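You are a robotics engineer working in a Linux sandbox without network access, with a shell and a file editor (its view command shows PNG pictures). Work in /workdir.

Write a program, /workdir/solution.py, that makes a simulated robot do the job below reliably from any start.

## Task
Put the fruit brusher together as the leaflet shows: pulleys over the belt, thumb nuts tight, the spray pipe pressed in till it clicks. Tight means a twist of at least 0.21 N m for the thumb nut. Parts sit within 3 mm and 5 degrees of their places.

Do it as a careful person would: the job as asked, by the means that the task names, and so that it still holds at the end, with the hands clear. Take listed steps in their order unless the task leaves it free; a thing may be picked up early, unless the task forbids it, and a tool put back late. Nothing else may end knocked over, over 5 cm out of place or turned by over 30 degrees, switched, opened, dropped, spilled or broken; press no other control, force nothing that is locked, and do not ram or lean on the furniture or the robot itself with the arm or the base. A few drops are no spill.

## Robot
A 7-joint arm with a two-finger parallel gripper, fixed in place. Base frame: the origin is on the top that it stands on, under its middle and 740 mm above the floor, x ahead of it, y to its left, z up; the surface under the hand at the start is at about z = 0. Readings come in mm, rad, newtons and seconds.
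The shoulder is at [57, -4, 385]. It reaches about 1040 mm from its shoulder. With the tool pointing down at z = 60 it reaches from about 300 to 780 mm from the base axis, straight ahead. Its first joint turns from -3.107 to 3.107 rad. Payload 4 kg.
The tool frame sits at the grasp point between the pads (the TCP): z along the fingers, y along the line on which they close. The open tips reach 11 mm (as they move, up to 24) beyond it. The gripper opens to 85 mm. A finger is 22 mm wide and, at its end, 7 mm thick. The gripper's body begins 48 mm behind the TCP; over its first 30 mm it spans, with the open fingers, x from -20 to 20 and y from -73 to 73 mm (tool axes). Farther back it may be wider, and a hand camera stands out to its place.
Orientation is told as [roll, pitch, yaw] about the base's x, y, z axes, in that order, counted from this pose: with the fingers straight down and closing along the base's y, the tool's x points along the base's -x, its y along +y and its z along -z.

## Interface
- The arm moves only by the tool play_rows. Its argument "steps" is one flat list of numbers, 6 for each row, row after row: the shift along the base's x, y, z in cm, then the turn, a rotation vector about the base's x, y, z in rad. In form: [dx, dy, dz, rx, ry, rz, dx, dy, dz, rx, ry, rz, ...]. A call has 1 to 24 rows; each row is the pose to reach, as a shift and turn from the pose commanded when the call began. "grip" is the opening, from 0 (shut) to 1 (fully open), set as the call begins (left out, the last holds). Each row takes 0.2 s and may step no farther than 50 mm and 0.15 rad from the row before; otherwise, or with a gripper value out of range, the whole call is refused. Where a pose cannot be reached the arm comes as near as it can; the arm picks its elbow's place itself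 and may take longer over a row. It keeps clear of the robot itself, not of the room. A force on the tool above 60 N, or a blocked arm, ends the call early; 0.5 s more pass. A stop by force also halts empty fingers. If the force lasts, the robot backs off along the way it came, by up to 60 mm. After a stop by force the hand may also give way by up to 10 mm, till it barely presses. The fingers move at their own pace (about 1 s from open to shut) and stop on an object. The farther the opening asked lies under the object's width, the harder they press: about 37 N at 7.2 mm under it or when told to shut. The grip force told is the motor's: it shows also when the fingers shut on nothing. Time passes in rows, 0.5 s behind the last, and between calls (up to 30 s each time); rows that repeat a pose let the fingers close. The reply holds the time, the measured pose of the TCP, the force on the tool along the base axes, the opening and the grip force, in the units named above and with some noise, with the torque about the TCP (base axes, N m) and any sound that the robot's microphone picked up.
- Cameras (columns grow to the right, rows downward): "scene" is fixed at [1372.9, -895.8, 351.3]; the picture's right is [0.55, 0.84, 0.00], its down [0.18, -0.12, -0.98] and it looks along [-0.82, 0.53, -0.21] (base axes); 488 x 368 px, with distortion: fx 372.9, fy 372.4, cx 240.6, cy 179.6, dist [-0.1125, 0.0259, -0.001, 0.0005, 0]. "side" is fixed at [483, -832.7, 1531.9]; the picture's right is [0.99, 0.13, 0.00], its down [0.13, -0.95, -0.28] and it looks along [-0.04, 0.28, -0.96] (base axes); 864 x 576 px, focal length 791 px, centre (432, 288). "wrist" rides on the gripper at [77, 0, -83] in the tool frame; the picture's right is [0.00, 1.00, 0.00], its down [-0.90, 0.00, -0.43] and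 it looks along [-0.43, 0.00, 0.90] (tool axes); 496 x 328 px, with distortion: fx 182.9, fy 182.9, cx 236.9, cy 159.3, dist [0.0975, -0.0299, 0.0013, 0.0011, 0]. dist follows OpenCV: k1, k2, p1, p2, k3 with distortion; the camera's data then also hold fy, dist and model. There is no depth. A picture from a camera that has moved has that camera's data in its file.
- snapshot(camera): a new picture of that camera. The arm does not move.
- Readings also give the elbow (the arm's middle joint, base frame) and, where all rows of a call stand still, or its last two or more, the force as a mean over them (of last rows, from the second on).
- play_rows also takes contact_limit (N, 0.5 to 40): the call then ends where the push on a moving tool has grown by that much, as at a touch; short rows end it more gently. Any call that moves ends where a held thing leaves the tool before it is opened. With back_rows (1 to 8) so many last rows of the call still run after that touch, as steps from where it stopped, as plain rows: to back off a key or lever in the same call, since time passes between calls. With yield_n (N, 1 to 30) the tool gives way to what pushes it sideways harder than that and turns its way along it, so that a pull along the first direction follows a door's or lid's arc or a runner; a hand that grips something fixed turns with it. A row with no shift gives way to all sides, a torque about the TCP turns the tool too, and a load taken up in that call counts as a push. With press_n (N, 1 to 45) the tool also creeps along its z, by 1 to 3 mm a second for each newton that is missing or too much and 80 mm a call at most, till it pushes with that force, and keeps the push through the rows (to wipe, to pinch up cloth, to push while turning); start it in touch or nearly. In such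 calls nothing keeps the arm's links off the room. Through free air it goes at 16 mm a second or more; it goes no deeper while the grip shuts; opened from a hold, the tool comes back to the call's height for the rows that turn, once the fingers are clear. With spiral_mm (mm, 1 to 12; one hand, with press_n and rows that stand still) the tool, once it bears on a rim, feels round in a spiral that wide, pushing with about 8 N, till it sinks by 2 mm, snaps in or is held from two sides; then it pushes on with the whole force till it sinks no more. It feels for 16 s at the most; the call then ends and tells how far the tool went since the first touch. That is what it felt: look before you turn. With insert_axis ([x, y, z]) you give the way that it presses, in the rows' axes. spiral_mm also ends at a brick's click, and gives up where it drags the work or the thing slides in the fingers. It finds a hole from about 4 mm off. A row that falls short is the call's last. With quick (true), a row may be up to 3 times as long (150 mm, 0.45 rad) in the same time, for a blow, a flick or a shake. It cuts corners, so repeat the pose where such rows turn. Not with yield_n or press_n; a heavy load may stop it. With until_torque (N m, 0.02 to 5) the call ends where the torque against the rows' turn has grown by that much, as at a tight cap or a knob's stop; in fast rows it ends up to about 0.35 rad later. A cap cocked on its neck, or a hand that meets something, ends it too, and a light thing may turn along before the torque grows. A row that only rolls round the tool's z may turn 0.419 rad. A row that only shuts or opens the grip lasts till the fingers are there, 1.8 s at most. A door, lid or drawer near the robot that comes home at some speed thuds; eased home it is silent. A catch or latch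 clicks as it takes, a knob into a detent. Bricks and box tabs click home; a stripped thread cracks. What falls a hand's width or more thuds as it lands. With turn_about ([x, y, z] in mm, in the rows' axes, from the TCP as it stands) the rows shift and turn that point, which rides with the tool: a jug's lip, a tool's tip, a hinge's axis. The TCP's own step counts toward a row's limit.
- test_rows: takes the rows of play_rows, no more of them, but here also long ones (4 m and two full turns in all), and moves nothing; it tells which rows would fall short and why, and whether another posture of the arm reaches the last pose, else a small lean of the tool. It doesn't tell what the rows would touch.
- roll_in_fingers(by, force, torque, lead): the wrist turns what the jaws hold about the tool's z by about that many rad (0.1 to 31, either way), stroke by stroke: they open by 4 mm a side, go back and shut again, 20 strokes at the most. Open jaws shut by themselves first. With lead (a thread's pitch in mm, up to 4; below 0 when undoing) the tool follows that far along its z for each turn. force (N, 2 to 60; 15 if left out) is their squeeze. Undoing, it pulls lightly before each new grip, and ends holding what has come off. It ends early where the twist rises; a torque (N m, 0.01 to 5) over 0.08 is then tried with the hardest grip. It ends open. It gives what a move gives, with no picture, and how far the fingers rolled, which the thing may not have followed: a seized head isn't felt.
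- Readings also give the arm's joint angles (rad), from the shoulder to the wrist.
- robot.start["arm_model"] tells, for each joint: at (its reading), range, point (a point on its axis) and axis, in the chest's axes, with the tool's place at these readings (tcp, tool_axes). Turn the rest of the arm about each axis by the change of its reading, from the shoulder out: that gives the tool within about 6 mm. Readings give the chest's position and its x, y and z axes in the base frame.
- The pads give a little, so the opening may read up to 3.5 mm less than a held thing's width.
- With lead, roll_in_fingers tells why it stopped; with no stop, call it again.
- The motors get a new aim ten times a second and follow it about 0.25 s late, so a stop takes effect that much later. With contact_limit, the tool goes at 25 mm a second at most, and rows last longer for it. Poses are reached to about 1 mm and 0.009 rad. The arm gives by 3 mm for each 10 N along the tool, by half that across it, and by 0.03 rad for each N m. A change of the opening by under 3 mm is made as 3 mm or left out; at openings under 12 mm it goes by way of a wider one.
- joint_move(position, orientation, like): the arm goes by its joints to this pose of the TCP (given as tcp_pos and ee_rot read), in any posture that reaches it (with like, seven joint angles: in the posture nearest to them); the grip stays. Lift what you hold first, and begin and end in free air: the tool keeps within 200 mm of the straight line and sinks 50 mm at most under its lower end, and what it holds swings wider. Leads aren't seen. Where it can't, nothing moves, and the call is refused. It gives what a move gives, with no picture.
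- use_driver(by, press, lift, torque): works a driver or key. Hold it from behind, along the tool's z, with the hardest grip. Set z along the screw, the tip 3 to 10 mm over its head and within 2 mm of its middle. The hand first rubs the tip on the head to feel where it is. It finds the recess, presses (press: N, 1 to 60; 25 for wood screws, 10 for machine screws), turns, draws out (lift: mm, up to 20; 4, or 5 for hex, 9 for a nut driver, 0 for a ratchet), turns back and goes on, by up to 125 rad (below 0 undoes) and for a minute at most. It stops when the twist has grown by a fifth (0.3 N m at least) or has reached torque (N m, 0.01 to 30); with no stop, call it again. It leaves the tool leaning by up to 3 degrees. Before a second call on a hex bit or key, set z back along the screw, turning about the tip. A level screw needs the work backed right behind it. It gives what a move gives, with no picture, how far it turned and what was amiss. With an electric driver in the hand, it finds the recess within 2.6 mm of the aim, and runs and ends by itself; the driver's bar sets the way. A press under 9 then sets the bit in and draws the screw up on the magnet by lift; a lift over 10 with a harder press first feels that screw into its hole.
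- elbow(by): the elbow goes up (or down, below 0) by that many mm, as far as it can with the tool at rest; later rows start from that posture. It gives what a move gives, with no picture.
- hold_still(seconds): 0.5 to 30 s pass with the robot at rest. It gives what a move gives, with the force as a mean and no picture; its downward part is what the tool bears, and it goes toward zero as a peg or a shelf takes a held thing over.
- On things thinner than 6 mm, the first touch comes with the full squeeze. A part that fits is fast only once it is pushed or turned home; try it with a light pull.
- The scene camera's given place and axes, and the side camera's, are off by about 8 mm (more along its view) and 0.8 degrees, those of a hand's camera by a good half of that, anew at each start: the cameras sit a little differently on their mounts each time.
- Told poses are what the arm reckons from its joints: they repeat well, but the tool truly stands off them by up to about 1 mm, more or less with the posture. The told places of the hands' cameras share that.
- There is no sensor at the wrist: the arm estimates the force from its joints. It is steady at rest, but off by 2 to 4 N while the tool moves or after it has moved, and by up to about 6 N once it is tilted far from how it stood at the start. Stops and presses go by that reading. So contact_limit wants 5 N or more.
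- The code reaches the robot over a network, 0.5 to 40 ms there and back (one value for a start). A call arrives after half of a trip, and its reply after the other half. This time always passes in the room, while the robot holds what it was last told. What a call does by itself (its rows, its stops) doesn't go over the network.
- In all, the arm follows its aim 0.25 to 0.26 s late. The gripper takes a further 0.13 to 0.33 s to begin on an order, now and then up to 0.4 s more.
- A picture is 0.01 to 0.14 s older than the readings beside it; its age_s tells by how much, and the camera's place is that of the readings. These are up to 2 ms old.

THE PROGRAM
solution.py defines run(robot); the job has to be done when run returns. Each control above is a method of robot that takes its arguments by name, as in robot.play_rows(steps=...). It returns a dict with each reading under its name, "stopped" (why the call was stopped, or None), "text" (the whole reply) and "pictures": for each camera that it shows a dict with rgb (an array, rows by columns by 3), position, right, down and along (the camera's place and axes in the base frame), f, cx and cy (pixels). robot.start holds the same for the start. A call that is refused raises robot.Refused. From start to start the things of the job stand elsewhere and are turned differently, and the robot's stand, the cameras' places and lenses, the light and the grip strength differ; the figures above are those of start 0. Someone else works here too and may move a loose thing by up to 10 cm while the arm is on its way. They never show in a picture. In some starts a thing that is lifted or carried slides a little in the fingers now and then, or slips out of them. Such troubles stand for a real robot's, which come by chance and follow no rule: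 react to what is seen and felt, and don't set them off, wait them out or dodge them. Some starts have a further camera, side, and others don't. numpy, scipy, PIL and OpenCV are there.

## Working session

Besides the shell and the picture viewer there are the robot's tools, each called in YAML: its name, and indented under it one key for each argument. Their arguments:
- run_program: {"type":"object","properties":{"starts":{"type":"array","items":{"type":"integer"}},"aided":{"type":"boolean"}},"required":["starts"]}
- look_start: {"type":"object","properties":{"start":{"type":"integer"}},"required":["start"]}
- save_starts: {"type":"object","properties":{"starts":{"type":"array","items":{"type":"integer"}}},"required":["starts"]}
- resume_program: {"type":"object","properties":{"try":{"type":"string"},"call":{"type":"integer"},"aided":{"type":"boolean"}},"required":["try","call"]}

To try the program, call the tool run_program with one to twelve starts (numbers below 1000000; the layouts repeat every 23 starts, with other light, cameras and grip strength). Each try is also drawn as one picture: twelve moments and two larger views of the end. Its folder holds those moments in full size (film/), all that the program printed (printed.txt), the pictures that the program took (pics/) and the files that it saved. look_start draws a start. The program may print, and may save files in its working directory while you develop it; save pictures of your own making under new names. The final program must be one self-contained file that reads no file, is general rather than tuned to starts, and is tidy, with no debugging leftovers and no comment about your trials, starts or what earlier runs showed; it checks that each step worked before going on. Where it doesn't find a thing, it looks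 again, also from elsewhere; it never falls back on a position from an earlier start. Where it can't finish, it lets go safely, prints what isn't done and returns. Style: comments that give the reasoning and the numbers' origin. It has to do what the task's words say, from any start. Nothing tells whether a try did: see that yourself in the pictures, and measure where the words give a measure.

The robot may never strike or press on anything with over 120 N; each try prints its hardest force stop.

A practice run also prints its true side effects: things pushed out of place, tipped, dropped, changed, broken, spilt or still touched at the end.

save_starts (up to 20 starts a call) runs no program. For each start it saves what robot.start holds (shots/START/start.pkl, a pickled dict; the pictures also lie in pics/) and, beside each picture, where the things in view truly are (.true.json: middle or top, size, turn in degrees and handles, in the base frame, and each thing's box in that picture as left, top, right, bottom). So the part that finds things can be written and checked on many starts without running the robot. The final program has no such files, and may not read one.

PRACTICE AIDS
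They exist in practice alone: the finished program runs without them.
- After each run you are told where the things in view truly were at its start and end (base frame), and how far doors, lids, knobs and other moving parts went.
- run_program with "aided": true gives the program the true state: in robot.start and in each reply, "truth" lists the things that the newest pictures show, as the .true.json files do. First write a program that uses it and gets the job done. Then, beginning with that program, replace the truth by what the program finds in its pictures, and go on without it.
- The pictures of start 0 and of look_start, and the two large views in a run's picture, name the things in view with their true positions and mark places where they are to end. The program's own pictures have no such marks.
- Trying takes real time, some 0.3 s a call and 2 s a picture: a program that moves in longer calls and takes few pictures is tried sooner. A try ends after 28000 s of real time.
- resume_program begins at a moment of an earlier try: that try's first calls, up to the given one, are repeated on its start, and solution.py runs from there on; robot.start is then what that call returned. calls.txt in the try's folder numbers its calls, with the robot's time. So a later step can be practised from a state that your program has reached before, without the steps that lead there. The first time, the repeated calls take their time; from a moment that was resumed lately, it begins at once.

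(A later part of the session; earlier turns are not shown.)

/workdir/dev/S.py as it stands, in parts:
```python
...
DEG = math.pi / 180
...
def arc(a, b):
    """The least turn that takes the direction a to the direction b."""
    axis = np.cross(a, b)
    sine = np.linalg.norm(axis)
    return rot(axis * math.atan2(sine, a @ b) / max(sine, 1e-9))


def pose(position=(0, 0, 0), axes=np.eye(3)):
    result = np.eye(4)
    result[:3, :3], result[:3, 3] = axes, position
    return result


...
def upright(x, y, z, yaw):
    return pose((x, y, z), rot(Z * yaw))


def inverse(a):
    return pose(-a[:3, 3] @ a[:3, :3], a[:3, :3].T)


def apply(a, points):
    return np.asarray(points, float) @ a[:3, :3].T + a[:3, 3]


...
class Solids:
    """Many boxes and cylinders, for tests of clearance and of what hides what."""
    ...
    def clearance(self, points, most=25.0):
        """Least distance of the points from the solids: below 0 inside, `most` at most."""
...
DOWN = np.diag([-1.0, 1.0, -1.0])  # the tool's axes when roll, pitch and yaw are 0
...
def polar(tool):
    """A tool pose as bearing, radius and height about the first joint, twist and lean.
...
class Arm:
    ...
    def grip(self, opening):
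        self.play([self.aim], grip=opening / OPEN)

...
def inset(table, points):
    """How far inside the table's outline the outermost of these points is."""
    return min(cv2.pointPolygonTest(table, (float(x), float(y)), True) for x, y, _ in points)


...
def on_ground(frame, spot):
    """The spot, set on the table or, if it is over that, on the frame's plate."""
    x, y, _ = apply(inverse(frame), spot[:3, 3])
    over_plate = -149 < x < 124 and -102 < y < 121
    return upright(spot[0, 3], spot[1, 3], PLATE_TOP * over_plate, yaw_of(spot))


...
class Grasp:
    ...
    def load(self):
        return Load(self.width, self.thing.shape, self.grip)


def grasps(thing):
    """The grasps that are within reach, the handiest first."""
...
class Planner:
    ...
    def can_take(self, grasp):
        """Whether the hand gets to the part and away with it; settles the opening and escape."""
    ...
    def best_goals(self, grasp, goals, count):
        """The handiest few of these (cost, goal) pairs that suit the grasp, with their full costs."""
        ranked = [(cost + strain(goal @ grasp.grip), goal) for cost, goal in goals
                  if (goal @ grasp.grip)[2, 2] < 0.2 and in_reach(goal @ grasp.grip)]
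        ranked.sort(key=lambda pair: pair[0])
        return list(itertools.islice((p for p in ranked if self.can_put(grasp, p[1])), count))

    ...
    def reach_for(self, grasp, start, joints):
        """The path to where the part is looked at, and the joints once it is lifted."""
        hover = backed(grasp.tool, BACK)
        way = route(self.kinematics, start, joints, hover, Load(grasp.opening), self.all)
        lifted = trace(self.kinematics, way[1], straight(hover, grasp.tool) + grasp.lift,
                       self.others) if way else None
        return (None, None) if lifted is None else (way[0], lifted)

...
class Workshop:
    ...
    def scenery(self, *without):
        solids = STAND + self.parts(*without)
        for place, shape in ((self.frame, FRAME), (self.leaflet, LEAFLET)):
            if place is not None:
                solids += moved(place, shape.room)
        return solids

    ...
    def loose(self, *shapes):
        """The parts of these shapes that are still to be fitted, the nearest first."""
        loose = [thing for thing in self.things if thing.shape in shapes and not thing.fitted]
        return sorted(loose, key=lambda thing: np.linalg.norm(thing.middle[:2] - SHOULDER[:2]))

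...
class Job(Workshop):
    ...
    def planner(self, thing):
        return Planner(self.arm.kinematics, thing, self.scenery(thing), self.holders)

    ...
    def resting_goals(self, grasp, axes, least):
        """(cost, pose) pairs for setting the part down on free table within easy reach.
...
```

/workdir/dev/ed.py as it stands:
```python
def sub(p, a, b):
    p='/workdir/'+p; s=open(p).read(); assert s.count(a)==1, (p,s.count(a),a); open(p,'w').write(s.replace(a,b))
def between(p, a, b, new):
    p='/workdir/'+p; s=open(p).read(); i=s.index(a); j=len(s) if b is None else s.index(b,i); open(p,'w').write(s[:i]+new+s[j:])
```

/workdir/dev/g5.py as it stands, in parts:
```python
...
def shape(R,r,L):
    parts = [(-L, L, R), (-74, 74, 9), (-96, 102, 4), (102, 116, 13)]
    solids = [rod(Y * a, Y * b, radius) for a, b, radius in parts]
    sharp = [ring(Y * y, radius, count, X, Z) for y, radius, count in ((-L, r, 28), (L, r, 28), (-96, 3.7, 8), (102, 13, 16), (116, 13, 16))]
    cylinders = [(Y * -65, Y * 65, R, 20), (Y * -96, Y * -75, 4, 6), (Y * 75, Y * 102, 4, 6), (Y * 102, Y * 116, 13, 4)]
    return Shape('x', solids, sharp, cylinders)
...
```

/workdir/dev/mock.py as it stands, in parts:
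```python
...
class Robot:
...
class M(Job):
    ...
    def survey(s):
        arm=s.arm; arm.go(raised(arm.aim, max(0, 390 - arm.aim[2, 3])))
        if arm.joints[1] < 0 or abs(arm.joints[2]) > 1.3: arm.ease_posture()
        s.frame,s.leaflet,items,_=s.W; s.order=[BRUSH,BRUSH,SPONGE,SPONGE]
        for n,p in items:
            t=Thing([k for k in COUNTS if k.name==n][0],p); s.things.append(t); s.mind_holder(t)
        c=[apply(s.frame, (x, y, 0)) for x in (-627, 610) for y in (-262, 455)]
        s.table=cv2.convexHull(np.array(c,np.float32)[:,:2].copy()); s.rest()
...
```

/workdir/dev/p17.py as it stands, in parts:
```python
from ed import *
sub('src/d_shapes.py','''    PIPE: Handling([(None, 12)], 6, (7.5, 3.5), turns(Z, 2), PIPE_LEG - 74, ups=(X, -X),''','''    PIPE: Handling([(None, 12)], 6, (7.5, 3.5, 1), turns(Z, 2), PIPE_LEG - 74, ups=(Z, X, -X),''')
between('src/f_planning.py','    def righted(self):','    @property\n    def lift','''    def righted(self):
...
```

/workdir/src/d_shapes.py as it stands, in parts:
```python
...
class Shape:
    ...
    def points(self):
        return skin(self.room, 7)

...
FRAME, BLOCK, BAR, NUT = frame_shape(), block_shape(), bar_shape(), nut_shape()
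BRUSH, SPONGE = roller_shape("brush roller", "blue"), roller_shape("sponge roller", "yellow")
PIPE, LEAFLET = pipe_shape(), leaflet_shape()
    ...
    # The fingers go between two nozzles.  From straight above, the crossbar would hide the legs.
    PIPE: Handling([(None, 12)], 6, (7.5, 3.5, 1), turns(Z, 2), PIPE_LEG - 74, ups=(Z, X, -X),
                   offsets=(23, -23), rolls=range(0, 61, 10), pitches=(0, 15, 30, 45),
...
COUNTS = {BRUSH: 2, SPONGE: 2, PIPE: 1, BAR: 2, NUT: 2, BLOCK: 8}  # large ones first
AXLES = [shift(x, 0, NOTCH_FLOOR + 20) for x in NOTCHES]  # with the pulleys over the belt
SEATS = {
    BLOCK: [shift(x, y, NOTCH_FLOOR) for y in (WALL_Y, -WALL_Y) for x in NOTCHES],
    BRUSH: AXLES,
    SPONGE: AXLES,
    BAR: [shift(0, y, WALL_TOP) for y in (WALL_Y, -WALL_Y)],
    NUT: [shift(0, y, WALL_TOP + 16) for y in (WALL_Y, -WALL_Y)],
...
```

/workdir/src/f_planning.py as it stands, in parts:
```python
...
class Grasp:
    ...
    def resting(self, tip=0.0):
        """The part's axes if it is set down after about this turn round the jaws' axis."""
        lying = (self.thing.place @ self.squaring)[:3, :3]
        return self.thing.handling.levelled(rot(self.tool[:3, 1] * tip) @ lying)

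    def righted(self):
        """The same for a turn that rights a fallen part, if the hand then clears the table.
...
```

```bash
cd /workdir/dev; cat m2.py; cat m3.py; cat mock.py; cat mkres.py; cat build.py; cat ed.py
```

```text
# mock: one part lies fallen at a random free place; how many moves till it is in?
from mock import *
W=pickle.load(open('worlds.pkl','rb')); keys=list(W); SH={s.name:s for s in COUNTS}
name,rest,n=sys.argv[1],int(sys.argv[2]),int(sys.argv[3]); shape=[s for s in COUNTS if s.name.startswith(name)][0]; rng=np.random.default_rng(rest)
order=[BLOCK,BRUSH,SPONGE,BAR,NUT,PIPE]
for k in range(n):
    path=keys[rng.integers(len(keys))]; r=Robot(W[path][3]); j=M(r); j.W=W[path]; j.survey(); t=time.time()
    for sh in order[:order.index(shape)+1]:
        seats={BRUSH:AXLES[:2],SPONGE:AXLES[2:]}.get(sh,SEATS[sh]); L=j.loose(sh)
        for th,seat in list(zip(L,seats))[sh is shape:]: th.place=j.frame@seat; th.fitted=True
        if sh is shape: thing,seat=L[0],seats[0]
    R=shape.rests[rest] if rest<len(shape.rests) else shift(0,0,30)@turn(X,np.pi)
    while 1:
        p=on_ground(j.frame,j.frame@upright(rng.uniform(-330,330),rng.uniform(-240,200),0,rng.uniform(0,7)))@R
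        if Solids(j.scenery(thing)+j.holders).clearance(apply(p,shape.points)+[0,0,.3])>0 and inset(j.table,apply(p,shape.points[::9]))>0: break
    thing.place=p; print(name,rest,apply(inverse(j.frame),thing.middle)[:2].round(),end=' ')
    try: j.persist(lambda: j.fit_one([(shape,seat)])); print('ok %.0f'%(time.time()-t))
    except GiveUp as e: print("GIVEUP %.0f"%(time.time()-t))
# why can a flat pipe not be righted?  m3.py run view
from D import *
from mock import Robot
np.set_printoptions(precision=1,suppress=True,linewidth=200)
SH={s.name:s for s in COUNTS}
for a in sys.argv[1:] if (sys:=__import__('sys')) else 0:
    run=glob.glob('/workdir/runs/'+a.replace('_','_start'))[0]; r=pickle.load(open(run+'/rec.pkl','rb')); o=pickle.load(open('/workdir/runs/022_start'+a[4:]+'/rec.pkl','rb'))
    p=[n[3] for n in r['notes'] if n[0]=='relocate'][1]
    j=Job(Robot(o['start'])); j.frame,j.leaflet,j.table=o['frame'],o['leaflet'],o['table']
    for n,q in o['world']: j.mind_holder(Thing(SH[n],q))
    for n,q,f in o['things']:
        if n!=PIPE.name: t=Thing(SH[n],q); t.fitted=True; j.things.append(t)
    thing=Thing(PIPE,p); j.things.append(thing); j.arm.go(raised(j.arm.aim,60)); j.rest()
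    pl=j.planner(thing); G=grasps(thing); T=[g for g in G if pl.can_take(g)]
    print(a,p[:3,3],'r',polar(pose(p[:3,3],DOWN))[1],len(G),len(T),'stand',j.stand[:3,3],j.stand[:3,0])
    for g in T[:6]:
        path,lifted=pl.reach_for(g,j.arm.aim,j.arm.joints); out=[]
        for base in (j.frame@SEATS[PIPE][0],j.stand):
            for t in thing.handling.twins:
                q=base@t; ok=in_reach(q@g.grip); put=ok and pl.can_put(g,q); c=put and path and bool(pl.carry(g,g.lift[-1],lifted,q,34))
                out.append(f"{wrist_span(q@g.grip):.0f}:{int(ok)}{int(put)}{int(bool(c))}")
        print('  ',round(lean_of(g.tool)/DEG),round(polar(g.tool)[3],1),bool(path),*out)
import S, sys, time, pickle, numpy as np
from S import *
np.set_printoptions(precision=2,suppress=True,linewidth=200)
class Robot:
    class Refused(Exception): pass
    def __init__(s,start):
        s.start=start; s.k=Kinematics(start); s.q=np.array(start['joint angles']); s.aim=s.k.forward(s.q)[0]; s.w=85; s.t=0; s.hold=0; s.qmax=np.zeros(7); s.ease=0
    def reply(s,why=None):
        s.qmax=np.maximum(s.qmax,abs(s.q))
        return dict(tcp_pos=s.aim[:3,3],ee_rot=Rotation.from_matrix(s.aim[:3,:3]@DOWN).as_euler('xyz'),grip_width=s.w,text='heard: snap',wrist_force=0,stopped=why,time_s=s.t,**{'joint angles':s.q})
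    def play_rows(s,steps,grip=None,**o):
        a=s.aim; last=a
        if grip is not None: s.w=max(grip*85,s.hold); s.t+=.6
        for r in np.reshape(steps,(-1,6)):
            g=pose(a[:3,3]+10*r[:3],rot(r[3:])@a[:3,:3]); d=apart(g,last); assert d[0]<50 and d[1]<.15,d; last=g
            q=s.k.solve(s.q,g); s.t+=max(.2,d[0]/25*('contact_limit' in o))
            if q is None: return s.reply('out of reach')
            s.q=q; s.aim=g; s.qmax=np.maximum(s.qmax,abs(s.q))
        s.t+=.5
        return s.reply()
    def roll_in_fingers(s,**o): s.t+=200; return s.reply('twist')
    def joint_move(s,position,orientation,like):
        q=np.array(like); s.ease+=1
        for g in straight(s.k.forward(q)[0],s.aim): q=s.k.solve(q,g)
        s.q=q; return s.reply()
class M(Job):
    def look(s): return None
    def relocate(s,t,*a): s.mind_holder(t); return True
    def measure(s,goal,suspect): return goal@s.held.grip
    def confirm(s,t,seat): t.place=s.frame@seat; return True
    def follow_slip(s,v): return s.arm.tool@inverse(s.held.grip)
    def take(s,g,p): s.robot.hold=g.width; return Job.take(s,g,p)
    def hunt(s,*a): pass
    def survey(s):
        arm=s.arm; arm.go(raised(arm.aim, max(0, 390 - arm.aim[2, 3])))
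        if arm.joints[1] < 0 or abs(arm.joints[2]) > 1.3: arm.ease_posture()
        s.frame,s.leaflet,items,_=s.W; s.order=[BRUSH,BRUSH,SPONGE,SPONGE]
        for n,p in items:
            t=Thing([k for k in COUNTS if k.name==n][0],p); s.things.append(t); s.mind_holder(t)
        c=[apply(s.frame, (x, y, 0)) for x in (-627, 610) for y in (-262, 455)]
        s.table=cv2.convexHull(np.array(c,np.float32)[:,:2].copy()); s.rest()
def note(kind,*a):
    if kind=='plan':
        g,goal,seat,arm=a; r=polar(g.tool)[1]
        print(f"{g.thing.shape.name[:2] if seat is not None else g.thing.shape.name[:2].upper()}{r:.0f}/{lean_of(g.tool)/DEG:.0f}>{lean_of(goal@g.grip)/DEG:.0f}{'k' if g.askew else ''}",end=' ',flush=True)
    if kind=='slide': d=inverse(a[0])@a[1]; print('SLIDE',d[:2,3].round(),round(yaw_of(d)/DEG),end=' ')
    if kind=='setback': print('!',a[0],end=' ')
S.note=note
if __name__=='__main__':
  W=pickle.load(open('worlds.pkl','rb'))
  for path in list(W)[int(sys.argv[1]):int(sys.argv[2])]:
    r=Robot(W[path][3]); j=M(r); j.W=W[path]; t=time.time(); print('L',int(path.split('start')[-1])%23,end=': ')
    try: j.assemble()
    except GiveUp as e: print('GIVEUP',e,[(t.shape.name,t.middle.round()) for t in j.things if not t.fitted][-3:])
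    print(j.report()[:30],f'| sim {r.t:.0f} cpu {time.time()-t:.0f} ease {r.ease}',r.qmax)
# mkres.py run:shape-prefix:nth:drop-fraction ... : solution.py that goes on from the nth PLAN of that shape
import sys, pickle, glob, re, subprocess, numpy as np
ST=[]
for a in sys.argv[1:]:
    name,stage,nth,frac=a.split(':')
    run=glob.glob('/workdir/runs/'+name.replace('_','_start'))[0]
    r=pickle.load(open(run+'/rec.pkl','rb'))
    plans=[(int(re.search(r' c(\d+) ',l).group(1)),l) for l in open(run+'/log.txt') if ' PLAN ' in l]
    call=[c for c,l in plans if 'PLAN '+stage in l or stage=='roller' and 'roller' in l][int(nth)]
    at=[c['tool'][:3,3] for c in r['calls'] if c['c']<=call][-1]
    ST.append(dict(at=at.tolist(),start={k:r['start'][k] for k in ('arm_model','chest position','chest axes')},mount=r['mount'].tolist(),frame=r['frame'].tolist(),leaflet=r['leaflet'].tolist(),table=r['table'].tolist(),
      world=[(n,p.tolist()) for n,p in r['world']],end=[(n,p.tolist()) for n,p,f in r['things'] if f],frac=float(frac),stage=stage))
    print(run.split('/')[-1],call)
subprocess.run(['python','build.py','rec','r_job'])
open('/workdir/solution.py','a').write('\nSTATES='+repr(ST)+'\n'+open('r_resume.py').read())
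import sys,glob
src=''.join(open(f).read() for f in sorted(glob.glob('/workdir/src/*.py')))
open('/workdir/dev/S.py','w').write(src)
for extra in sys.argv[1:]: src+='\n\n'+open(f'/workdir/dev/{extra}.py').read()
open('/workdir/solution.py','w').write(src)
def sub(p, a, b):
    p='/workdir/'+p; s=open(p).read(); assert s.count(a)==1, (p,s.count(a),a); open(p,'w').write(s.replace(a,b))
def between(p, a, b, new):
    p='/workdir/'+p; s=open(p).read(); i=s.index(a); j=len(s) if b is None else s.index(b,i); open(p,'w').write(s[:i]+new+s[j:])
```

```bash
cd /workdir/dev; cat > p18.py <<'EOF'
from ed import *
between('src/f_planning.py','    def righted(self):','    @property\n    def lift','''    def righted(self):
        """The same for a turn that rights a fallen part, if the hand then clears the table.

        Beside a small part it does up to a lean of 66 degrees.  The pipe is tall enough for the
        hand to lie on its side, so it can be turned about its crossbar.
        """
        lying = self.resting()
        if self.thing.shape is PIPE:
            return arc(lying[:, 2], Z) @ lying
        for axes in map(self.resting, (90 * DEG, -90 * DEG)):
            if axes[2, 2] > lying[2, 2] + 0.5 and (axes @ self.grip[:3, :3])[2, 2] < -0.4:
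                return axes
        return None

''')
EOF
python p18.py; python build.py; time python m2.py spray 1 14
```

```text
spray 1 [-224.  187.] ! no spray pipe can be found and reached ! no spray pipe can be found and reached ! no spray pipe can be found and reached ! no spray pipe can be found and reached GIVEUP 3
spray 1 [249. -32.] sp724/15>90 ok 1
spray 1 [277. 124.] sp586/15>90 ok 0
spray 1 [ 215. -168.] SP524/0>90 sp552/25>25 ok 6
spray 1 [ 327. -133.] sp752/15>90 ok 0
spray 1 [177.  -9.] sp630/15>90 ok 1
spray 1 [ 311. -114.] ! no spray pipe can be found and reached ! no spray pipe can be found and reached ! no spray pipe can be found and reached ! no spray pipe can be found and reached GIVEUP 1
spray 1 [ -38. -148.] ! no spray pipe can be found and reached ! no spray pipe can be found and reached ! no spray pipe can be found and reached ! no spray pipe can be found and reached GIVEUP 6
spray 1 [ 298. -172.] ! no spray pipe can be found and reached ! no spray pipe can be found and reached ! no spray pipe can be found and reached ! no spray pipe can be found and reached GIVEUP 1
spray 1 [302. 180.] ! no spray pipe can be found and reached ! no spray pipe can be found and reached ! no spray pipe can be found and reached ! no spray pipe can be found and reached GIVEUP 2
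spray 1 [228. 173.] sp627/15>90 ok 0
spray 1 [ 254. -101.] sp710/0>90 ok 1
spray 1 [167. -91.] sp566/15>90 ok 1
spray 1 [295. -86.] sp736/15>90 ok 1
real	0m24.989s
user	0m25.116s
sys	0m0.044s
```

```bash
cd /workdir/dev; cat > m5.py <<'EOF'
from mock import *
W=pickle.load(open('worlds.pkl','rb')); keys=list(W); SH={s.name:s for s in COUNTS}
name,rest,n='spray',1,int(sys.argv[1]); shape=PIPE; rng=np.random.default_rng(rest)
order=[BLOCK,BRUSH,SPONGE,BAR,NUT,PIPE]
for k in range(n):
    path=keys[rng.integers(len(keys))]; r=Robot(W[path][3]); j=M(r); j.W=W[path]; j.survey(); t=time.time()
    for sh in order[:order.index(shape)+1]:
        seats={BRUSH:AXLES[:2],SPONGE:AXLES[2:]}.get(sh,SEATS[sh]); L=j.loose(sh)
        for th,seat in list(zip(L,seats))[sh is shape:]: th.place=j.frame@seat; th.fitted=True
        if sh is shape: thing,seat=L[0],seats[0]
    R=shape.rests[rest]
    while 1:
        p=on_ground(j.frame,j.frame@upright(rng.uniform(-330,330),rng.uniform(-240,200),0,rng.uniform(0,7)))@R
        if Solids(j.scenery(thing)+j.holders).clearance(apply(p,shape.points)+[0,0,.3])>0 and inset(j.table,apply(p,shape.points[::9]))>0: break
    thing.place=p; pl=j.planner(thing); G=grasps(thing); T=[g for g in G if pl.can_take(g)]
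    R_=[pl.reach_for(g,j.arm.aim,j.arm.joints)[0] is not None for g in T[:10]]
    print(apply(inverse(j.frame),thing.middle)[:2].round(),'r %.0f'%polar(pose(p[:3,3],DOWN))[1],len(G),len(T),sum(R_),[ (len(j.resting_goals(g,g.righted(),0)),len(pl.best_goals(g,j.resting_goals(g,g.righted(),0),3)),len(pl.best_goals(g,j.resting_goals(g,g.resting(),50),3))) for g in T[:3]], 'room',round(Solids(j.scenery(thing)+j.holders).clearance(apply(p,[(0,23,0),(0,-23,0)]),200)))
EOF
python m5.py 14
```

```text
[-224.  187.] r 182 648 0 0 [] room 34
[249. -32.] r 745 418 8 8 [(261, 3, 3), (261, 2, 3), (261, 2, 3)] room 96
[277. 124.] r 557 802 16 10 [(511, 3, 3), (511, 3, 3), (511, 3, 3)] room 81
[ 215. -168.] r 528 850 15 10 [(304, 3, 3), (304, 3, 3), (304, 3, 3)] room 89
[ 327. -133.] r 773 366 2 2 [(511, 3, 3), (511, 3, 3)] room 124
[177.  -9.] r 626 664 8 8 [(253, 0, 3), (253, 0, 3), (253, 0, 3)] room 42
[ 311. -114.] r 841 262 0 0 [] room 125
[ -38. -148.] r 567 808 0 0 [] room 45
[ 298. -172.] r 854 238 0 0 [] room 35
[302. 180.] r 173 658 0 0 [] room 61
[228. 173.] r 599 718 16 10 [(445, 3, 3), (445, 3, 3), (445, 3, 3)] room 72
[ 254. -101.] r 693 528 12 10 [(561, 3, 3), (561, 3, 3), (561, 3, 3)] room 107
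[167. -91.] r 562 788 6 6 [(430, 3, 3), (430, 3, 3), (430, 3, 3)] room 30
[295. -86.] r 721 492 8 8 [(532, 3, 3), (532, 3, 3), (532, 3, 3)] room 116
```

```bash
cd /workdir/dev; python - <<'EOF'
from ed import *
sub('src/d_shapes.py','(7.5, 3.5, 1)','(7.5, 3.5)')
EOF
python build.py; time python m2.py spray 1 30; cat r_resume.py; cat r_drop.py; cat rec.py; cat r_job.py
```

```text
spray 1 [-224.  187.] ! no spray pipe can be found and reached ! no spray pipe can be found and reached ! no spray pipe can be found and reached ! no spray pipe can be found and reached GIVEUP 2
spray 1 [249. -32.] sp728/0>90 ok 0
spray 1 [277. 124.] sp580/0>90 ok 0
spray 1 [ 215. -168.] SP524/0>90 sp552/25>25 ok 4
spray 1 [ 327. -133.] ! no spray pipe can be found and reached ! no spray pipe can be found and reached ! no spray pipe can be found and reached ! no spray pipe can be found and reached GIVEUP 1
spray 1 [177.  -9.] sp629/0>90 ok 1
spray 1 [ 311. -114.] ! no spray pipe can be found and reached ! no spray pipe can be found and reached ! no spray pipe can be found and reached ! no spray pipe can be found and reached GIVEUP 1
spray 1 [ -38. -148.] ! no spray pipe can be found and reached ! no spray pipe can be found and reached ! no spray pipe can be found and reached ! no spray pipe can be found and reached GIVEUP 4
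spray 1 [ 298. -172.] ! no spray pipe can be found and reached ! no spray pipe can be found and reached ! no spray pipe can be found and reached ! no spray pipe can be found and reached GIVEUP 1
spray 1 [302. 180.] ! no spray pipe can be found and reached ! no spray pipe can be found and reached ! no spray pipe can be found and reached ! no spray pipe can be found and reached GIVEUP 1
spray 1 [228. 173.] sp621/0>90 ok 0
spray 1 [ 254. -101.] sp710/0>90 ok 0
spray 1 [167. -91.] sp565/0>90 ok 1
spray 1 [295. -86.] sp700/0>90 ok 0
spray 1 [ 223. -215.] ! no spray pipe can be found and reached ! no spray pipe can be found and reached ! no spray pipe can be found and reached ! no spray pipe can be found and reached GIVEUP 1
spray 1 [ 202. -122.] sp726/0>90 ok 0
spray 1 [ 219. -162.] ! no spray pipe can be found and reached ! no spray pipe can be found and reached ! no spray pipe can be found and reached ! no spray pipe can be found and reached GIVEUP 2
spray 1 [272. -13.] sp646/0>90 ok 0
spray 1 [280.  52.] ! no spray pipe can be found and reached ! no spray pipe can be found and reached ! no spray pipe can be found and reached ! no spray pipe can be found and reached GIVEUP 2
spray 1 [220. -83.] sp687/0>90 ok 0
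spray 1 [ 313. -165.] ! no spray pipe can be found and reached ! no spray pipe can be found and reached ! no spray pipe can be found and reached ! no spray pipe can be found and reached GIVEUP 1
spray 1 [94.  7.] ! no spray pipe can be found and reached ! no spray pipe can be found and reached ! no spray pipe can be found and reached ! no spray pipe can be found and reached GIVEUP 6
spray 1 [162. -82.] ! no spray pipe can be found and reached ! no spray pipe can be found and reached ! no spray pipe can be found and reached ! no spray pipe can be found and reached GIVEUP 5
spray 1 [287. 157.] ! no spray pipe can be found and reached ! no spray pipe can be found and reached ! no spray pipe can be found and reached ! no spray pipe can be found and reached GIVEUP 2
spray 1 [269.  92.] ! no spray pipe can be found and reached ! no spray pipe can be found and reached ! no spray pipe can be found and reached ! no spray pipe can be found and reached GIVEUP 2
spray 1 [ 213. -108.] sp673/0>90 ok 0
spray 1 [ -76. -136.] ! no spray pipe can be found and reached ! no spray pipe can be found and reached ! no spray pipe can be found and reached ! no spray pipe can be found and reached GIVEUP 5
spray 1 [-305. -195.] sp451/0>90 ok 0
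spray 1 [259. 158.] sp712/0>90 ok 0
spray 1 [303. 114.] ! no spray pipe can be found and reached ! no spray pipe can be found and reached ! no spray pipe can be found and reached ! no spray pipe can be found and reached GIVEUP 1
_kin = Kinematics.__init__
STATE = {}
def _kin2(self, start):
    STATE.update(min(STATES, key=lambda s: np.linalg.norm(np.subtract(s['at'], start['tcp_pos']))))
    _kin(self, STATE['start'])
Kinematics.__init__ = _kin2
def _assemble(self):
    SH = {s.name: s for s in COUNTS}
    self.mount[:] = STATE['mount']; self.frame = np.array(STATE['frame']); self.leaflet = np.array(STATE['leaflet']); self.table = np.array(STATE['table'], np.float32)
    order = ['bearing', 'roller', 'clamp', 'thumb', 'spray']; rank = lambda n: [k for k, o in enumerate(order) if o in n][0]
    stage = rank(STATE['stage']); self.order = [BRUSH, BRUSH, SPONGE, SPONGE]
    for n, p in STATE['world']:
        t = Thing(SH[n], np.array(p)); self.mind_holder(t)
        if rank(n) >= stage: self.things.append(t)
    for n, p in STATE['end']:
        if rank(n) < stage:
            t = Thing(SH[n], np.array(p)); t.fitted = True; self.things.append(t)
    self.world = []
    if stage == 0: self.fit_all(BLOCK)
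    if stage <= 1: self.fit_rollers()
    for k, shape in enumerate((BAR, NUT, PIPE)):
        if stage == k + 2: self.fit_all(shape)
Job.assemble = _assemble
_carry = Job.carry
def _carry2(self, goal, height):
    g = self.held
    if STATE['frac'] >= 0:
        path = self.planner(g.thing).carry(g, self.arm.aim, self.arm.joints, goal, height)
        k = int(STATE['frac'] * (len(path) - 1)); STATE['frac'] = -1
        self.arm.follow(path[:k + 1])
        log('FORCED DROP', rel(self.frame, self.arm.tool @ inverse(g.grip)))
        self.arm.grip(min(85, g.width + 30)); self.arm.play([self.arm.aim] * 3); self.arm.grip(0)
        raise Dropped('forced')
    return _carry(self, goal, height)
Job.carry = _carry2
# development: let parts fall over the frame, to practise the recovery
_carry = Job.carry
DROP = {}
def _carry2(self, goal, height):
    g = self.held; kind = 'roller' if 'roller' in g.thing.shape.name else g.thing.shape.name
    if not DROP:
        DROP['rng'] = rng = np.random.default_rng(int(np.asarray(self.robot.start['pictures']['wrist']['rgb']).sum()))
        DROP.update({'bearing block': rng.integers(3, 9), 'roller': rng.integers(1, 5), 'clamp bar': rng.integers(1, 3), 'thumb nut': rng.integers(1, 3), 'spray pipe': 1})
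    if apart(goal, self.frame)[0] < 230 and goal[2, 3] > 40:
        DROP[kind] -= 1
        if DROP[kind] == 0:
            path = self.planner(g.thing).carry(g, self.arm.aim, self.arm.joints, goal, height)
            if path:
                d = max(1, DROP['rng'].uniform(-25, 130))
                path = [t for a, b in zip([self.arm.aim] + path, path) for t in straight(a, b, 20)]
                ds = np.array([np.linalg.norm(((t @ inverse(g.grip))[:3, 3] - goal[:3, 3])[:2]) for t in path])
                k = len(path) - 1 if d == 1 else int(np.argmax(ds < d))
                self.arm.follow(path[:k + 1])
                log('FORCED DROP', kind, rel(self.frame, self.arm.tool @ inverse(g.grip)))
                self.arm.grip(min(85, g.width + 16)); self.arm.play([self.arm.aim] * 3); self.arm.grip(0)
                raise Dropped('forced')
    return _carry(self, goal, height)
Job.carry = _carry2
# development recorder
import pickle, time
SHOTS, CALLS, NOTES, PERCH = [], [], [], []
LOG = open('log.txt', 'w')
np.set_printoptions(precision=1, suppress=True, linewidth=200)
def log(*a):
    print(f"{CALLS[-1]['t'] if CALLS else 0:.0f}s c{NCALL[0]} v{len(SHOTS)-1}", *a, file=LOG, flush=True)
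NCALL = [0]
_init = View.__init__
def _view(self, picture, tool, opening, mount):
    _init(self, picture, tool, opening, mount); NCALL[0] += 1
    p = {k: v for k, v in picture.items() if k != 'rgb'}
    self.index = len(SHOTS); SHOTS.append((p, tool, opening, NCALL[0]))
View.__init__ = _view
_read = Arm.read
def _read2(self, reply):
    _read(self, reply)
    if hasattr(self, 'aim'): NCALL[0] += 1
    for l in reply['text'].splitlines():
        if 'heard' in l: log('   ', l)
Arm.read = _read2
_play = Arm.play
def _play2(self, path, **o):
    try: w = _play(self, path, **o)
    except Dropped as e: log('   DROP', self.tool[:3, 3], self.width, o, str(e)[:150]); raise
    CALLS.append(dict(t=self.reply['time_s'], n=len(path), o=o, why=w, goal=path[-1], tool=self.tool, q=self.joints, w=self.width, f=self.reply['wrist_force'], cpu=time.process_time(), c=NCALL[0]))
    if w and 'as much as was asked' not in w: log('   STOP', w[:110], self.tool[:3,3], self.reply['wrist_force'])
    return w
Arm.play = _play2
def rel(a, b):
    d = inverse(a) @ b
    return np.r_[d[:3, 3], rotvec(d) / DEG]
def extra(reply):
    return [l[:160] for l in reply['text'].splitlines() if not l.startswith(('time_s','tcp_','ee_rot','ft_t','grasp_f','joint','elbow','chest'))]
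def note(kind, *a):
    if kind == 'plan':
        g, goal, seat, arm = a
        log(f"PLAN {g.thing.shape.name} at {g.thing.middle} up {g.thing.place[2,2]:.0f} r{polar(g.tool)[1]:.0f} lean {lean_of(g.tool)/DEG:.0f}>{lean_of(goal@g.grip)/DEG:.0f} w{g.width}/{g.opening} {'skew' if g.askew else ''} to {seat[:3,3] if seat is not None else ('table', goal[:3,3])} q3 {arm.joints[2]:.1f}")
    elif kind == 'relocate':
        t, place, share, views = a
        p = min((place @ w for w in t.handling.twins), key=lambda w: apart(w, t.place)[1])
        log(f"  reloc {t.shape.name} {share:.2f}", rel(t.place, p)); NOTES.append((kind, views[0].index, t.shape.name, place, share))
    elif kind == 'frame':
        place, share, view, others, old = a
        log(f"  frame {share:.2f}", rel(old, place)); NOTES.append((kind, view.index, 'frame', place, share))
    elif kind == 'held':
        g, exp, seen, share, slid, better, view, slipped, last = a
        if not last and g.thing.shape is not PIPE: return
        log(f"  held {share:.2f}", rel(exp, seen), f"slid {better:.2f}", rel(exp, slid), 'SLID' if slipped else ''); NOTES.append((kind, view.index, g.thing.shape.name, seen, share)); NOTES.append(('slid', view.index, g.thing.shape.name, slid, better))
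    elif kind in ('insert', 'spiral'):
        log(' ', kind, a[1], a[2], a[3]['wrist_force'], [l for l in extra(a[3]) if 'went' in l] if kind == 'spiral' else '')
    elif kind == 'inspect':
        t, seat, place, share, view, others = a
        log(f"  inspect {share:.2f}", rel(seat, place)); NOTES.append((kind, view.index, t.shape.name, place, share))
    elif kind == 'screw':
        log('  screw', a[0][:3, 3], a[1]['stopped'], [l for l in extra(a[1]) if 'rolled' in l])
    elif kind == 'perched':
        sh, place, share, views, near, job = a
        log('  perched', sh.name, round(share, 2), None if place is None else rel(job.frame, place)); NOTES.extend((kind, v.index, sh.name, place, share) for v in views)
        PERCH.append(dict(name=sh.name, views=[v.index for v in views], near=near, things=[(t.shape.name, t.place, t.fitted) for t in job.things], racked=job.racked, stand=job.stand))
    elif kind == 'slide':
        log('SLIDE', a[0][:3, 3], rel(a[0], a[1]))
    elif kind == 'twist':
        if 'TWIST' in globals():
            arm = a[0].arm; arm.grip(0); t0 = arm.tool; T = lambda: round(arm.reply['ft_torque'][2], 2); out = [T()]; base = arm.aim
            for k in range(1, 9):
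                arm.play([base @ turn(Z, 0.015 * k)] * 3); out.append(T())
                if abs(out[-1] - out[0]) > 0.3: break
            log('  twist', out, rel(t0, arm.tool)); arm.play([base])
    elif kind == 'setback':
        log('SETBACK', a[0])
    else:
        log(kind, *a)
def dump(job, **more):
    pickle.dump(dict(perch=PERCH, shots=SHOTS, calls=CALLS, notes=NOTES, mount=job.mount, frame=job.frame, leaflet=job.leaflet, table=job.table, world=getattr(job, 'world', None), things=[(t.shape.name, t.place, t.fitted) for t in job.things], start={k: v for k, v in job.robot.start.items() if k != 'pictures'}, **more), open('rec.pkl', 'wb'))
_survey = Workshop.survey
def _survey2(self):
    _survey(self); self.world = [(t.shape.name, t.place) for t in self.things]
    log('survey', self.frame[:3, 3], self.mount[:3, 3], cv2.minAreaRect(self.table)[1], [s.name[0] for s in self.order], len(self.things))
Workshop.survey = _survey2
_run, _jinit, JOBS = run, Job.__init__, []
def _j(self, robot): JOBS.append(self); _jinit(self, robot)
Job.__init__ = _j
def run(robot):
    try: _run(robot); log('END', JOBS[0].report())
    finally: dump(JOBS[0])
real	0m45.427s
user	0m45.592s
sys	0m0.028s
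```

```bash
cd /workdir/dev; python mkres.py 022_472:spray:0:0.3 022_469:spray:0:0.7 022_480:spray:0:0.5 022_473:spray:0:0.4 022_482:spray:0:0.2 022_460:spray:0:0.35 022_478:spray:0:0.6
```

```text
022_start472 335
022_start469 286
022_start480 341
022_start473 295
022_start482 290
022_start460 340
022_start478 288
```

resume_program:
  try: "022_start472"
  call: 335

```text
start 472: the program ran to its end; ended at 1399 s after 307 calls; force stops 0; side effects: none; picture: runs/037_start472/film.png
truly, at the start (base frame, mm): bearing block middle [199.0, 425.0, 15.0], turned -153.0 degrees; bearing block middle [248.0, 295.0, 15.0], turned -175.0 degrees; bearing block middle [127.0, 433.0, 15.0], turned 0.0 degrees; bearing block middle [201.0, 286.0, 15.0], turned 143.0 degrees; bearing block middle [-31.0, 425.0, 15.0], turned 164.0 degrees; bearing block middle [152.0, 119.0, 15.0], turned 150.0 degrees; bearing block middle [417.0, 477.0, 15.0], turned 86.0 degrees; bearing block middle [-30.0, 240.0, 15.0], turned 18.0 degrees; brush roller middle [727.0, 284.0, 33.0], turned 178.0 degrees; brush roller middle [883.0, 278.0, 33.0], turned 178.0 degrees; sponge roller middle [650.0, 287.0, 33.0], turned 178.0 degrees; sponge roller middle [805.0, 281.0, 33.0], turned 178.0 degrees; clamp bar middle [446.0, 545.0, 8.0], turned 165.0 degrees; clamp bar middle [206.0, 488.0, 8.0], turned -177.0 degrees; thumb nut middle [676.0, 472.0, 12.0], turned 124.0 degrees; thumb nut middle [592.0, 481.0, 12.0], turned -67.0 degrees
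truly, at the end (base frame, mm): bearing block middle [527.0, 420.0, 60.0], turned 180.0 degrees; bearing block middle [469.0, 250.0, 60.0], turned -180.0 degrees; bearing block middle [353.0, 250.0, 60.0], turned 0.0 degrees; bearing block middle [527.0, 250.0, 60.0], turned 0.0 degrees; bearing block middle [411.0, 250.0, 60.0], turned 0.0 degrees; bearing block middle [411.0, 420.0, 60.0], turned 180.0 degrees; bearing block middle [470.0, 420.0, 60.0], turned 0.0 degrees; bearing block middle [354.0, 420.0, 60.0], turned 180.0 degrees; brush roller middle [470.0, 325.0, 65.0], turned -180.0 degrees; brush roller middle [528.0, 325.0, 65.0], turned 180.0 degrees; sponge roller middle [353.0, 325.0, 65.0], turned -180.0 degrees; sponge roller middle [411.0, 325.0, 65.0], turned 180.0 degrees; clamp bar middle [439.0, 420.0, 83.0], turned -180.0 degrees; clamp bar middle [439.0, 250.0, 83.0], turned -180.0 degrees; thumb nut middle [440.0, 250.0, 102.0], turned 85.0 degrees; thumb nut middle [440.0, 420.0, 102.0], turned -95.0 degrees
Stopped: no spray pipe can be found and reached
Not fitted: spray pipe (1 of 1)
```

resume_program:
  try: "022_start469"
  call: 286

```text
start 469: the program ran to its end; ended at 1259 s after 241 calls; force stops 0; side effects: none; picture: runs/038_start469/film.png
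truly, at the start (base frame, mm): bearing block middle [412.0, 434.0, 15.0], turned -180.0 degrees; bearing block middle [168.0, 317.0, 15.0], turned -97.0 degrees; bearing block middle [-87.0, 421.0, 15.0], turned -147.0 degrees; bearing block middle [221.0, 339.0, 15.0], turned 159.0 degrees; bearing block middle [219.0, 206.0, 15.0], turned -114.0 degrees; bearing block middle [223.0, 149.0, 15.0], turned 178.0 degrees; bearing block middle [124.0, 333.0, 15.0], turned 117.0 degrees; bearing block middle [55.0, 328.0, 15.0], turned -47.0 degrees; brush roller middle [706.0, 265.0, 33.0], turned -165.0 degrees; brush roller middle [857.0, 305.0, 33.0], turned -165.0 degrees; sponge roller middle [630.0, 245.0, 33.0], turned -165.0 degrees; sponge roller middle [781.0, 285.0, 33.0], turned -165.0 degrees; clamp bar middle [490.0, 526.0, 8.0], turned 4.0 degrees; clamp bar middle [196.0, 487.0, 8.0], turned -173.0 degrees; thumb nut middle [427.0, 106.0, 12.0], turned -161.0 degrees; thumb nut middle [587.0, 454.0, 12.0], turned -56.0 degrees
truly, at the end (base frame, mm): bearing block middle [361.0, 370.0, 60.0], turned 180.0 degrees; bearing block middle [420.0, 370.0, 60.0], turned 0.0 degrees; bearing block middle [478.0, 370.0, 60.0], turned 180.0 degrees; bearing block middle [303.0, 370.0, 60.0], turned 0.0 degrees; brush roller middle [419.0, 275.0, 65.0], turned 180.0 degrees; brush roller middle [478.0, 274.0, 65.0], turned 180.0 degrees; sponge roller middle [361.0, 274.0, 65.0], turned -180.0 degrees; sponge roller middle [302.0, 274.0, 65.0], turned -180.0 degrees; clamp bar middle [391.0, 370.0, 83.0], turned 0.0 degrees; clamp bar middle [390.0, 200.0, 83.0], turned 180.0 degrees; thumb nut middle [390.0, 370.0, 102.0], turned 171.0 degrees; thumb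 nut middle [390.0, 200.0, 102.0], turned -93.0 degrees; spray pipe middle [410.0, 390.0, 79.0], turned -96.0 degrees
Stopped: no spray pipe can be found and reached
Not fitted: spray pipe (1 of 1)
```

resume_program:
  try: "022_start480"
  call: 341

```text
start 480: the program ran to its end; ended at 1071 s after 52 calls; force stops 0; side effects: none; picture: runs/039_start480/film.png
truly, at the start (base frame, mm): bearing block middle [637.0, -68.0, 15.0], turned 37.0 degrees; bearing block middle [602.0, 245.0, 15.0], turned -125.0 degrees; bearing block middle [719.0, 288.0, 15.0], turned 49.0 degrees; bearing block middle [559.0, 400.0, 15.0], turned -4.0 degrees; bearing block middle [839.0, 441.0, 15.0], turned 17.0 degrees; bearing block middle [710.0, 222.0, 15.0], turned 141.0 degrees; bearing block middle [650.0, 233.0, 15.0], turned 67.0 degrees; bearing block middle [610.0, 305.0, 15.0], turned -30.0 degrees; brush roller middle [220.0, -122.0, 33.0], turned 67.0 degrees; brush roller middle [159.0, -266.0, 33.0], turned 67.0 degrees; sponge roller middle [251.0, -51.0, 33.0], turned 67.0 degrees; sponge roller middle [190.0, -194.0, 33.0], turned 67.0 degrees; clamp bar middle [621.0, -15.0, 8.0], turned 47.0 degrees; clamp bar middle [822.0, 136.0, 8.0], turned 25.0 degrees; thumb nut middle [480.0, -209.0, 12.0], turned 93.0 degrees; thumb nut middle [374.0, -253.0, 12.0], turned -173.0 degrees
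truly, at the end (base frame, mm): bearing block middle [493.0, 210.0, 60.0], turned 46.0 degrees; bearing block middle [451.0, 169.0, 60.0], turned -135.0 degrees; bearing block middle [531.0, 8.0, 60.0], turned 45.0 degrees; bearing block middle [614.0, 90.0, 60.0], turned 46.0 degrees; bearing block middle [490.0, -33.0, 60.0], turned 45.0 degrees; bearing block middle [572.0, 49.0, 60.0], turned -135.0 degrees; bearing block middle [370.0, 87.0, 60.0], turned 45.0 degrees; bearing block middle [411.0, 128.0, 60.0], turned 45.0 degrees; brush roller middle [423.0, 35.0, 65.0], turned 45.0 degrees; brush roller middle [464.0, 74.0, 65.0], turned 45.0 degrees; sponge roller middle [504.0, 116.0, 65.0], turned 45.0 degrees; sponge roller middle [545.0, 157.0, 65.0], turned 46.0 degrees; clamp bar middle [432.0, 148.0, 83.0], turned 45.0 degrees; clamp bar middle [551.0, 28.0, 83.0], turned 45.0 degrees; thumb nut middle [431.0, 148.0, 102.0], turned 84.0 degrees; thumb nut middle [552.0, 28.0, 102.0], turned 170.0 degrees
Stopped: no spray pipe can be found and reached
Not fitted: spray pipe (1 of 1)
```

```bash
cd /workdir/runs; for d in 037* 038* 039*; do echo == $d; cut -c1-220 $d/log.txt | head -30; done
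```

```text
== 037_start472
0s c0 v-1 PLAN spray pipe at [ 61.1 343.2 101.3] up 1 r371 lean 25>25 w12/29  to [-134.     0.   153.5] q3 0.7
926s c4 v0   reloc spray pipe 0.89 [-0.  -1.3 -1.3  0.   0.  -0.1]
935s c9 v0 FORCED DROP [221.4 -74.3 212.9  -3.5   2.  178.7]
935s c10 v0     heard: thud
938s c12 v0 SETBACK forced
950s c19 v3   reloc spray pipe 0.28 [-20.   -4.5  -0.    0.    0.    2.4]
954s c21 v4   reloc spray pipe 0.57 [-94.    0.4   8.3   0.2 -90.   -0.2]
954s c21 v4 PLAN spray pipe at [ 35.6 593.9 100. ] up 1 r591 lean 25>25 w12/29  to [-134.     0.   153.5] q3 -0.3
959s c24 v5   reloc spray pipe 0.44 [10.8  9.7 -0.  -0.   0.   0.3]
959s c24 v5 SETBACK a spray pipe is not where it was
972s c31 v8   reloc spray pipe 0.21 [-94.  -21.6  -1.2   4.  -89.9  -4. ]
976s c33 v9   perched spray pipe 0.1 [ 378.8 -275.5   28.5   -1.5 -147.3  -18.1]
1014s c55 v20   reloc spray pipe 0.26 [-0.2 19.8 -0.1 -0.   0.   0. ]
1014s c55 v20   reloc spray pipe 0.47 [ 0.1 -7.9  0.  -0.3 -0.   0. ]
1014s c55 v20   reloc spray pipe 0.38 [ -0.1  -8.   -1.4 179.7  -0.    0. ]
1016s c57 v21   reloc spray pipe 0.24 [20.8 -2.5  0.3  0.   0.  -0.3]
1044s c79 v32   reloc spray pipe 0.61 [ 12.1  26.  -93.9   0.8 -90.    0.8]
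1048s c81 v32 SETBACK no spray pipe can be found and reached
1068s c88 v35   perched spray pipe 0.06 [ 364.8 -321.9   39.   130.1  -78.2   24.4]
1103s c110 v46   reloc spray pipe 0.48 [-19.8  14.8 -93.9   0.1  90.   -0.1]
1103s c110 v46   reloc spray pipe 0.42 [ -0.    1.2 -14.6  -0.1   0.   -0. ]
1124s c130 v56   reloc spray pipe 0.51 [   0.1  -21.1   -0.2 -179.8    0.     0. ]
1130s c132 v57   reloc spray pipe 0.28 [-0.  -7.9 -0.   0.   0.  -0. ]
1134s c134 v58   reloc spray pipe 0.53 [-18.1 -10.5 -94.2   0.4  90.   -0.4]
1138s c136 v58 SETBACK no spray pipe can be found and reached
1153s c142 v61   reloc spray pipe 0.44 [ -3.6 -25.4   0.   -0.   -0.   -3.1]
1154s c144 v62   reloc spray pipe 0.36 [-11.5   9.1   0.    0.    0.    5.8]
1161s c148 v64   reloc spray pipe 0.30 [-10.7   8.2   0.   -0.   -0.    5.2]
1161s c148 v64   perched spray pipe 0.1 [ 385.8 -320.6   81.4  -81.1  -79.8  104.8]
1189s c168 v74   reloc spray pipe 0.38 [ -0.1  21.6 -16.    0.6   0.    0. ]
== 038_start469
0s c0 v-1 PLAN spray pipe at [-19.5 384.8 100.2] up 1 r419 lean 25>25 w12/29  to [-134.     0.   153.5] q3 0.7
864s c4 v0   reloc spray pipe 0.85 [-0.7 -0.3 -0.3  0.  -0.  -0.2]
874s c9 v0 FORCED DROP [ -44.1  -70.4  212.8   -3.4   -1.6 -179.6]
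878s c12 v0 SETBACK forced
894s c20 v3   perched spray pipe 0.66 [  54.4 -226.7   82.1  -89.6   54.7  -88.5]
912s c24 v5   perched spray pipe 0.3 [  52.  -228.1   82.1  -89.8   54.4  -89.1]
939s c46 v16   reloc spray pipe 0.41 [-12.8 -14.2   0.    0.    0.    0.2]
968s c68 v27   reloc spray pipe 0.28 [11.7  1.8 -0.   0.  -0.  -0.9]
968s c68 v27   reloc spray pipe 0.48 [-0.1  0.   0.6  0.6  0.   0. ]
972s c70 v27 SETBACK no spray pipe can be found and reached
987s c77 v30   perched spray pipe 0.22 [ -81.2 -243.2   64.7   72.4  -96.9  111.4]
1019s c97 v40   reloc spray pipe 0.40 [ -0.4  16.4 -14.    0.4  -0.   -0. ]
1019s c97 v40   reloc spray pipe 0.34 [ -0.5  -3.5  -0.9 180.    0.    0. ]
1049s c119 v51   reloc spray pipe 0.29 [-15.   17.   -0.   -0.   -0.    3.3]
1052s c121 v51 SETBACK no spray pipe can be found and reached
1063s c127 v54   reloc spray pipe 0.52 [ -0.1   4.4 -21.2   0.6   0.   -0. ]
1074s c131 v56   reloc spray pipe 0.60 [ -0.1   9.  -20.6   0.7   0.   -0. ]
1078s c133 v56 SETBACK no spray pipe can be found and reached
1094s c140 v59   perched spray pipe 0.66 [  53.  -225.9   84.1  -88.8   53.9  -88.8]
1111s c144 v61   perched spray pipe 0.32 [  52.7 -214.2   83.    47.8  -79.9  -48.3]
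1140s c166 v72   reloc spray pipe 0.30 [-21.4  -5.3   0.   -0.   -0.    0.1]
1169s c188 v83   reloc spray pipe 0.26 [-11.9  14.8   0.   -0.   -0.    0.2]
1173s c190 v83 SETBACK no spray pipe can be found and reached
1188s c197 v86   perched spray pipe 0.22 [ -34.7 -245.8   62.4 -113.3   94.7  -67.8]
1220s c217 v96   reloc spray pipe 0.33 [ -0.5 -22.8  13.5 179.5   0.   -0. ]
1227s c219 v97   reloc spray pipe 0.47 [ 0.  10.8 -0.   0.  -0.   0. ]
1227s c219 v97   reloc spray pipe 0.45 [-0.6 10.4  0.8  0.2  0.  -0. ]
1227s c219 v97   reloc spray pipe 0.37 [-0.7 14.1  0.4  0.   0.   0. ]
1256s c241 v107 END Not fitted: spray pipe (1 of 1)
== 039_start480
0s c0 v-1 PLAN spray pipe at [700.7 437.3  99.8] up 1 r771 lean 25>25 w12/29  to [-134.     0.   153.5] q3 0.2
984s c3 v0   reloc spray pipe 0.93 [-0.2  1.   0.1  0.   0.  -0.3]
994s c8 v0 FORCED DROP [120.3 -22.9 237.1   2.5   1.5 175.2]
994s c9 v0     heard: thud, thud
998s c11 v0 SETBACK forced
1010s c18 v3   reloc spray pipe 0.77 [ 0.5 -0.6 -0.9 -0.3 -0.  -0. ]
1013s c20 v3 SETBACK no spray pipe can be found and reached
1026s c26 v6   reloc spray pipe 0.68 [ 0.  -0.9 -1.7 -0.7  0.  -0. ]
1029s c28 v6 SETBACK no spray pipe can be found and reached
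1038s c34 v9   reloc spray pipe 0.66 [ 0.1 -0.2  0.  -0.3 -0.  -0. ]
1041s c36 v9 SETBACK no spray pipe can be found and reached
1052s c42 v12   reloc spray pipe 0.79 [ 0.5 -0.4 -0.9 -0.4 -0.  -0. ]
1055s c44 v12 SETBACK no spray pipe can be found and reached
1067s c50 v15   reloc spray pipe 0.79 [-0.3 -1.1 -1.2 -0.6  0.  -0. ]
1070s c52 v15 END Not fitted: spray pipe (1 of 1)
```

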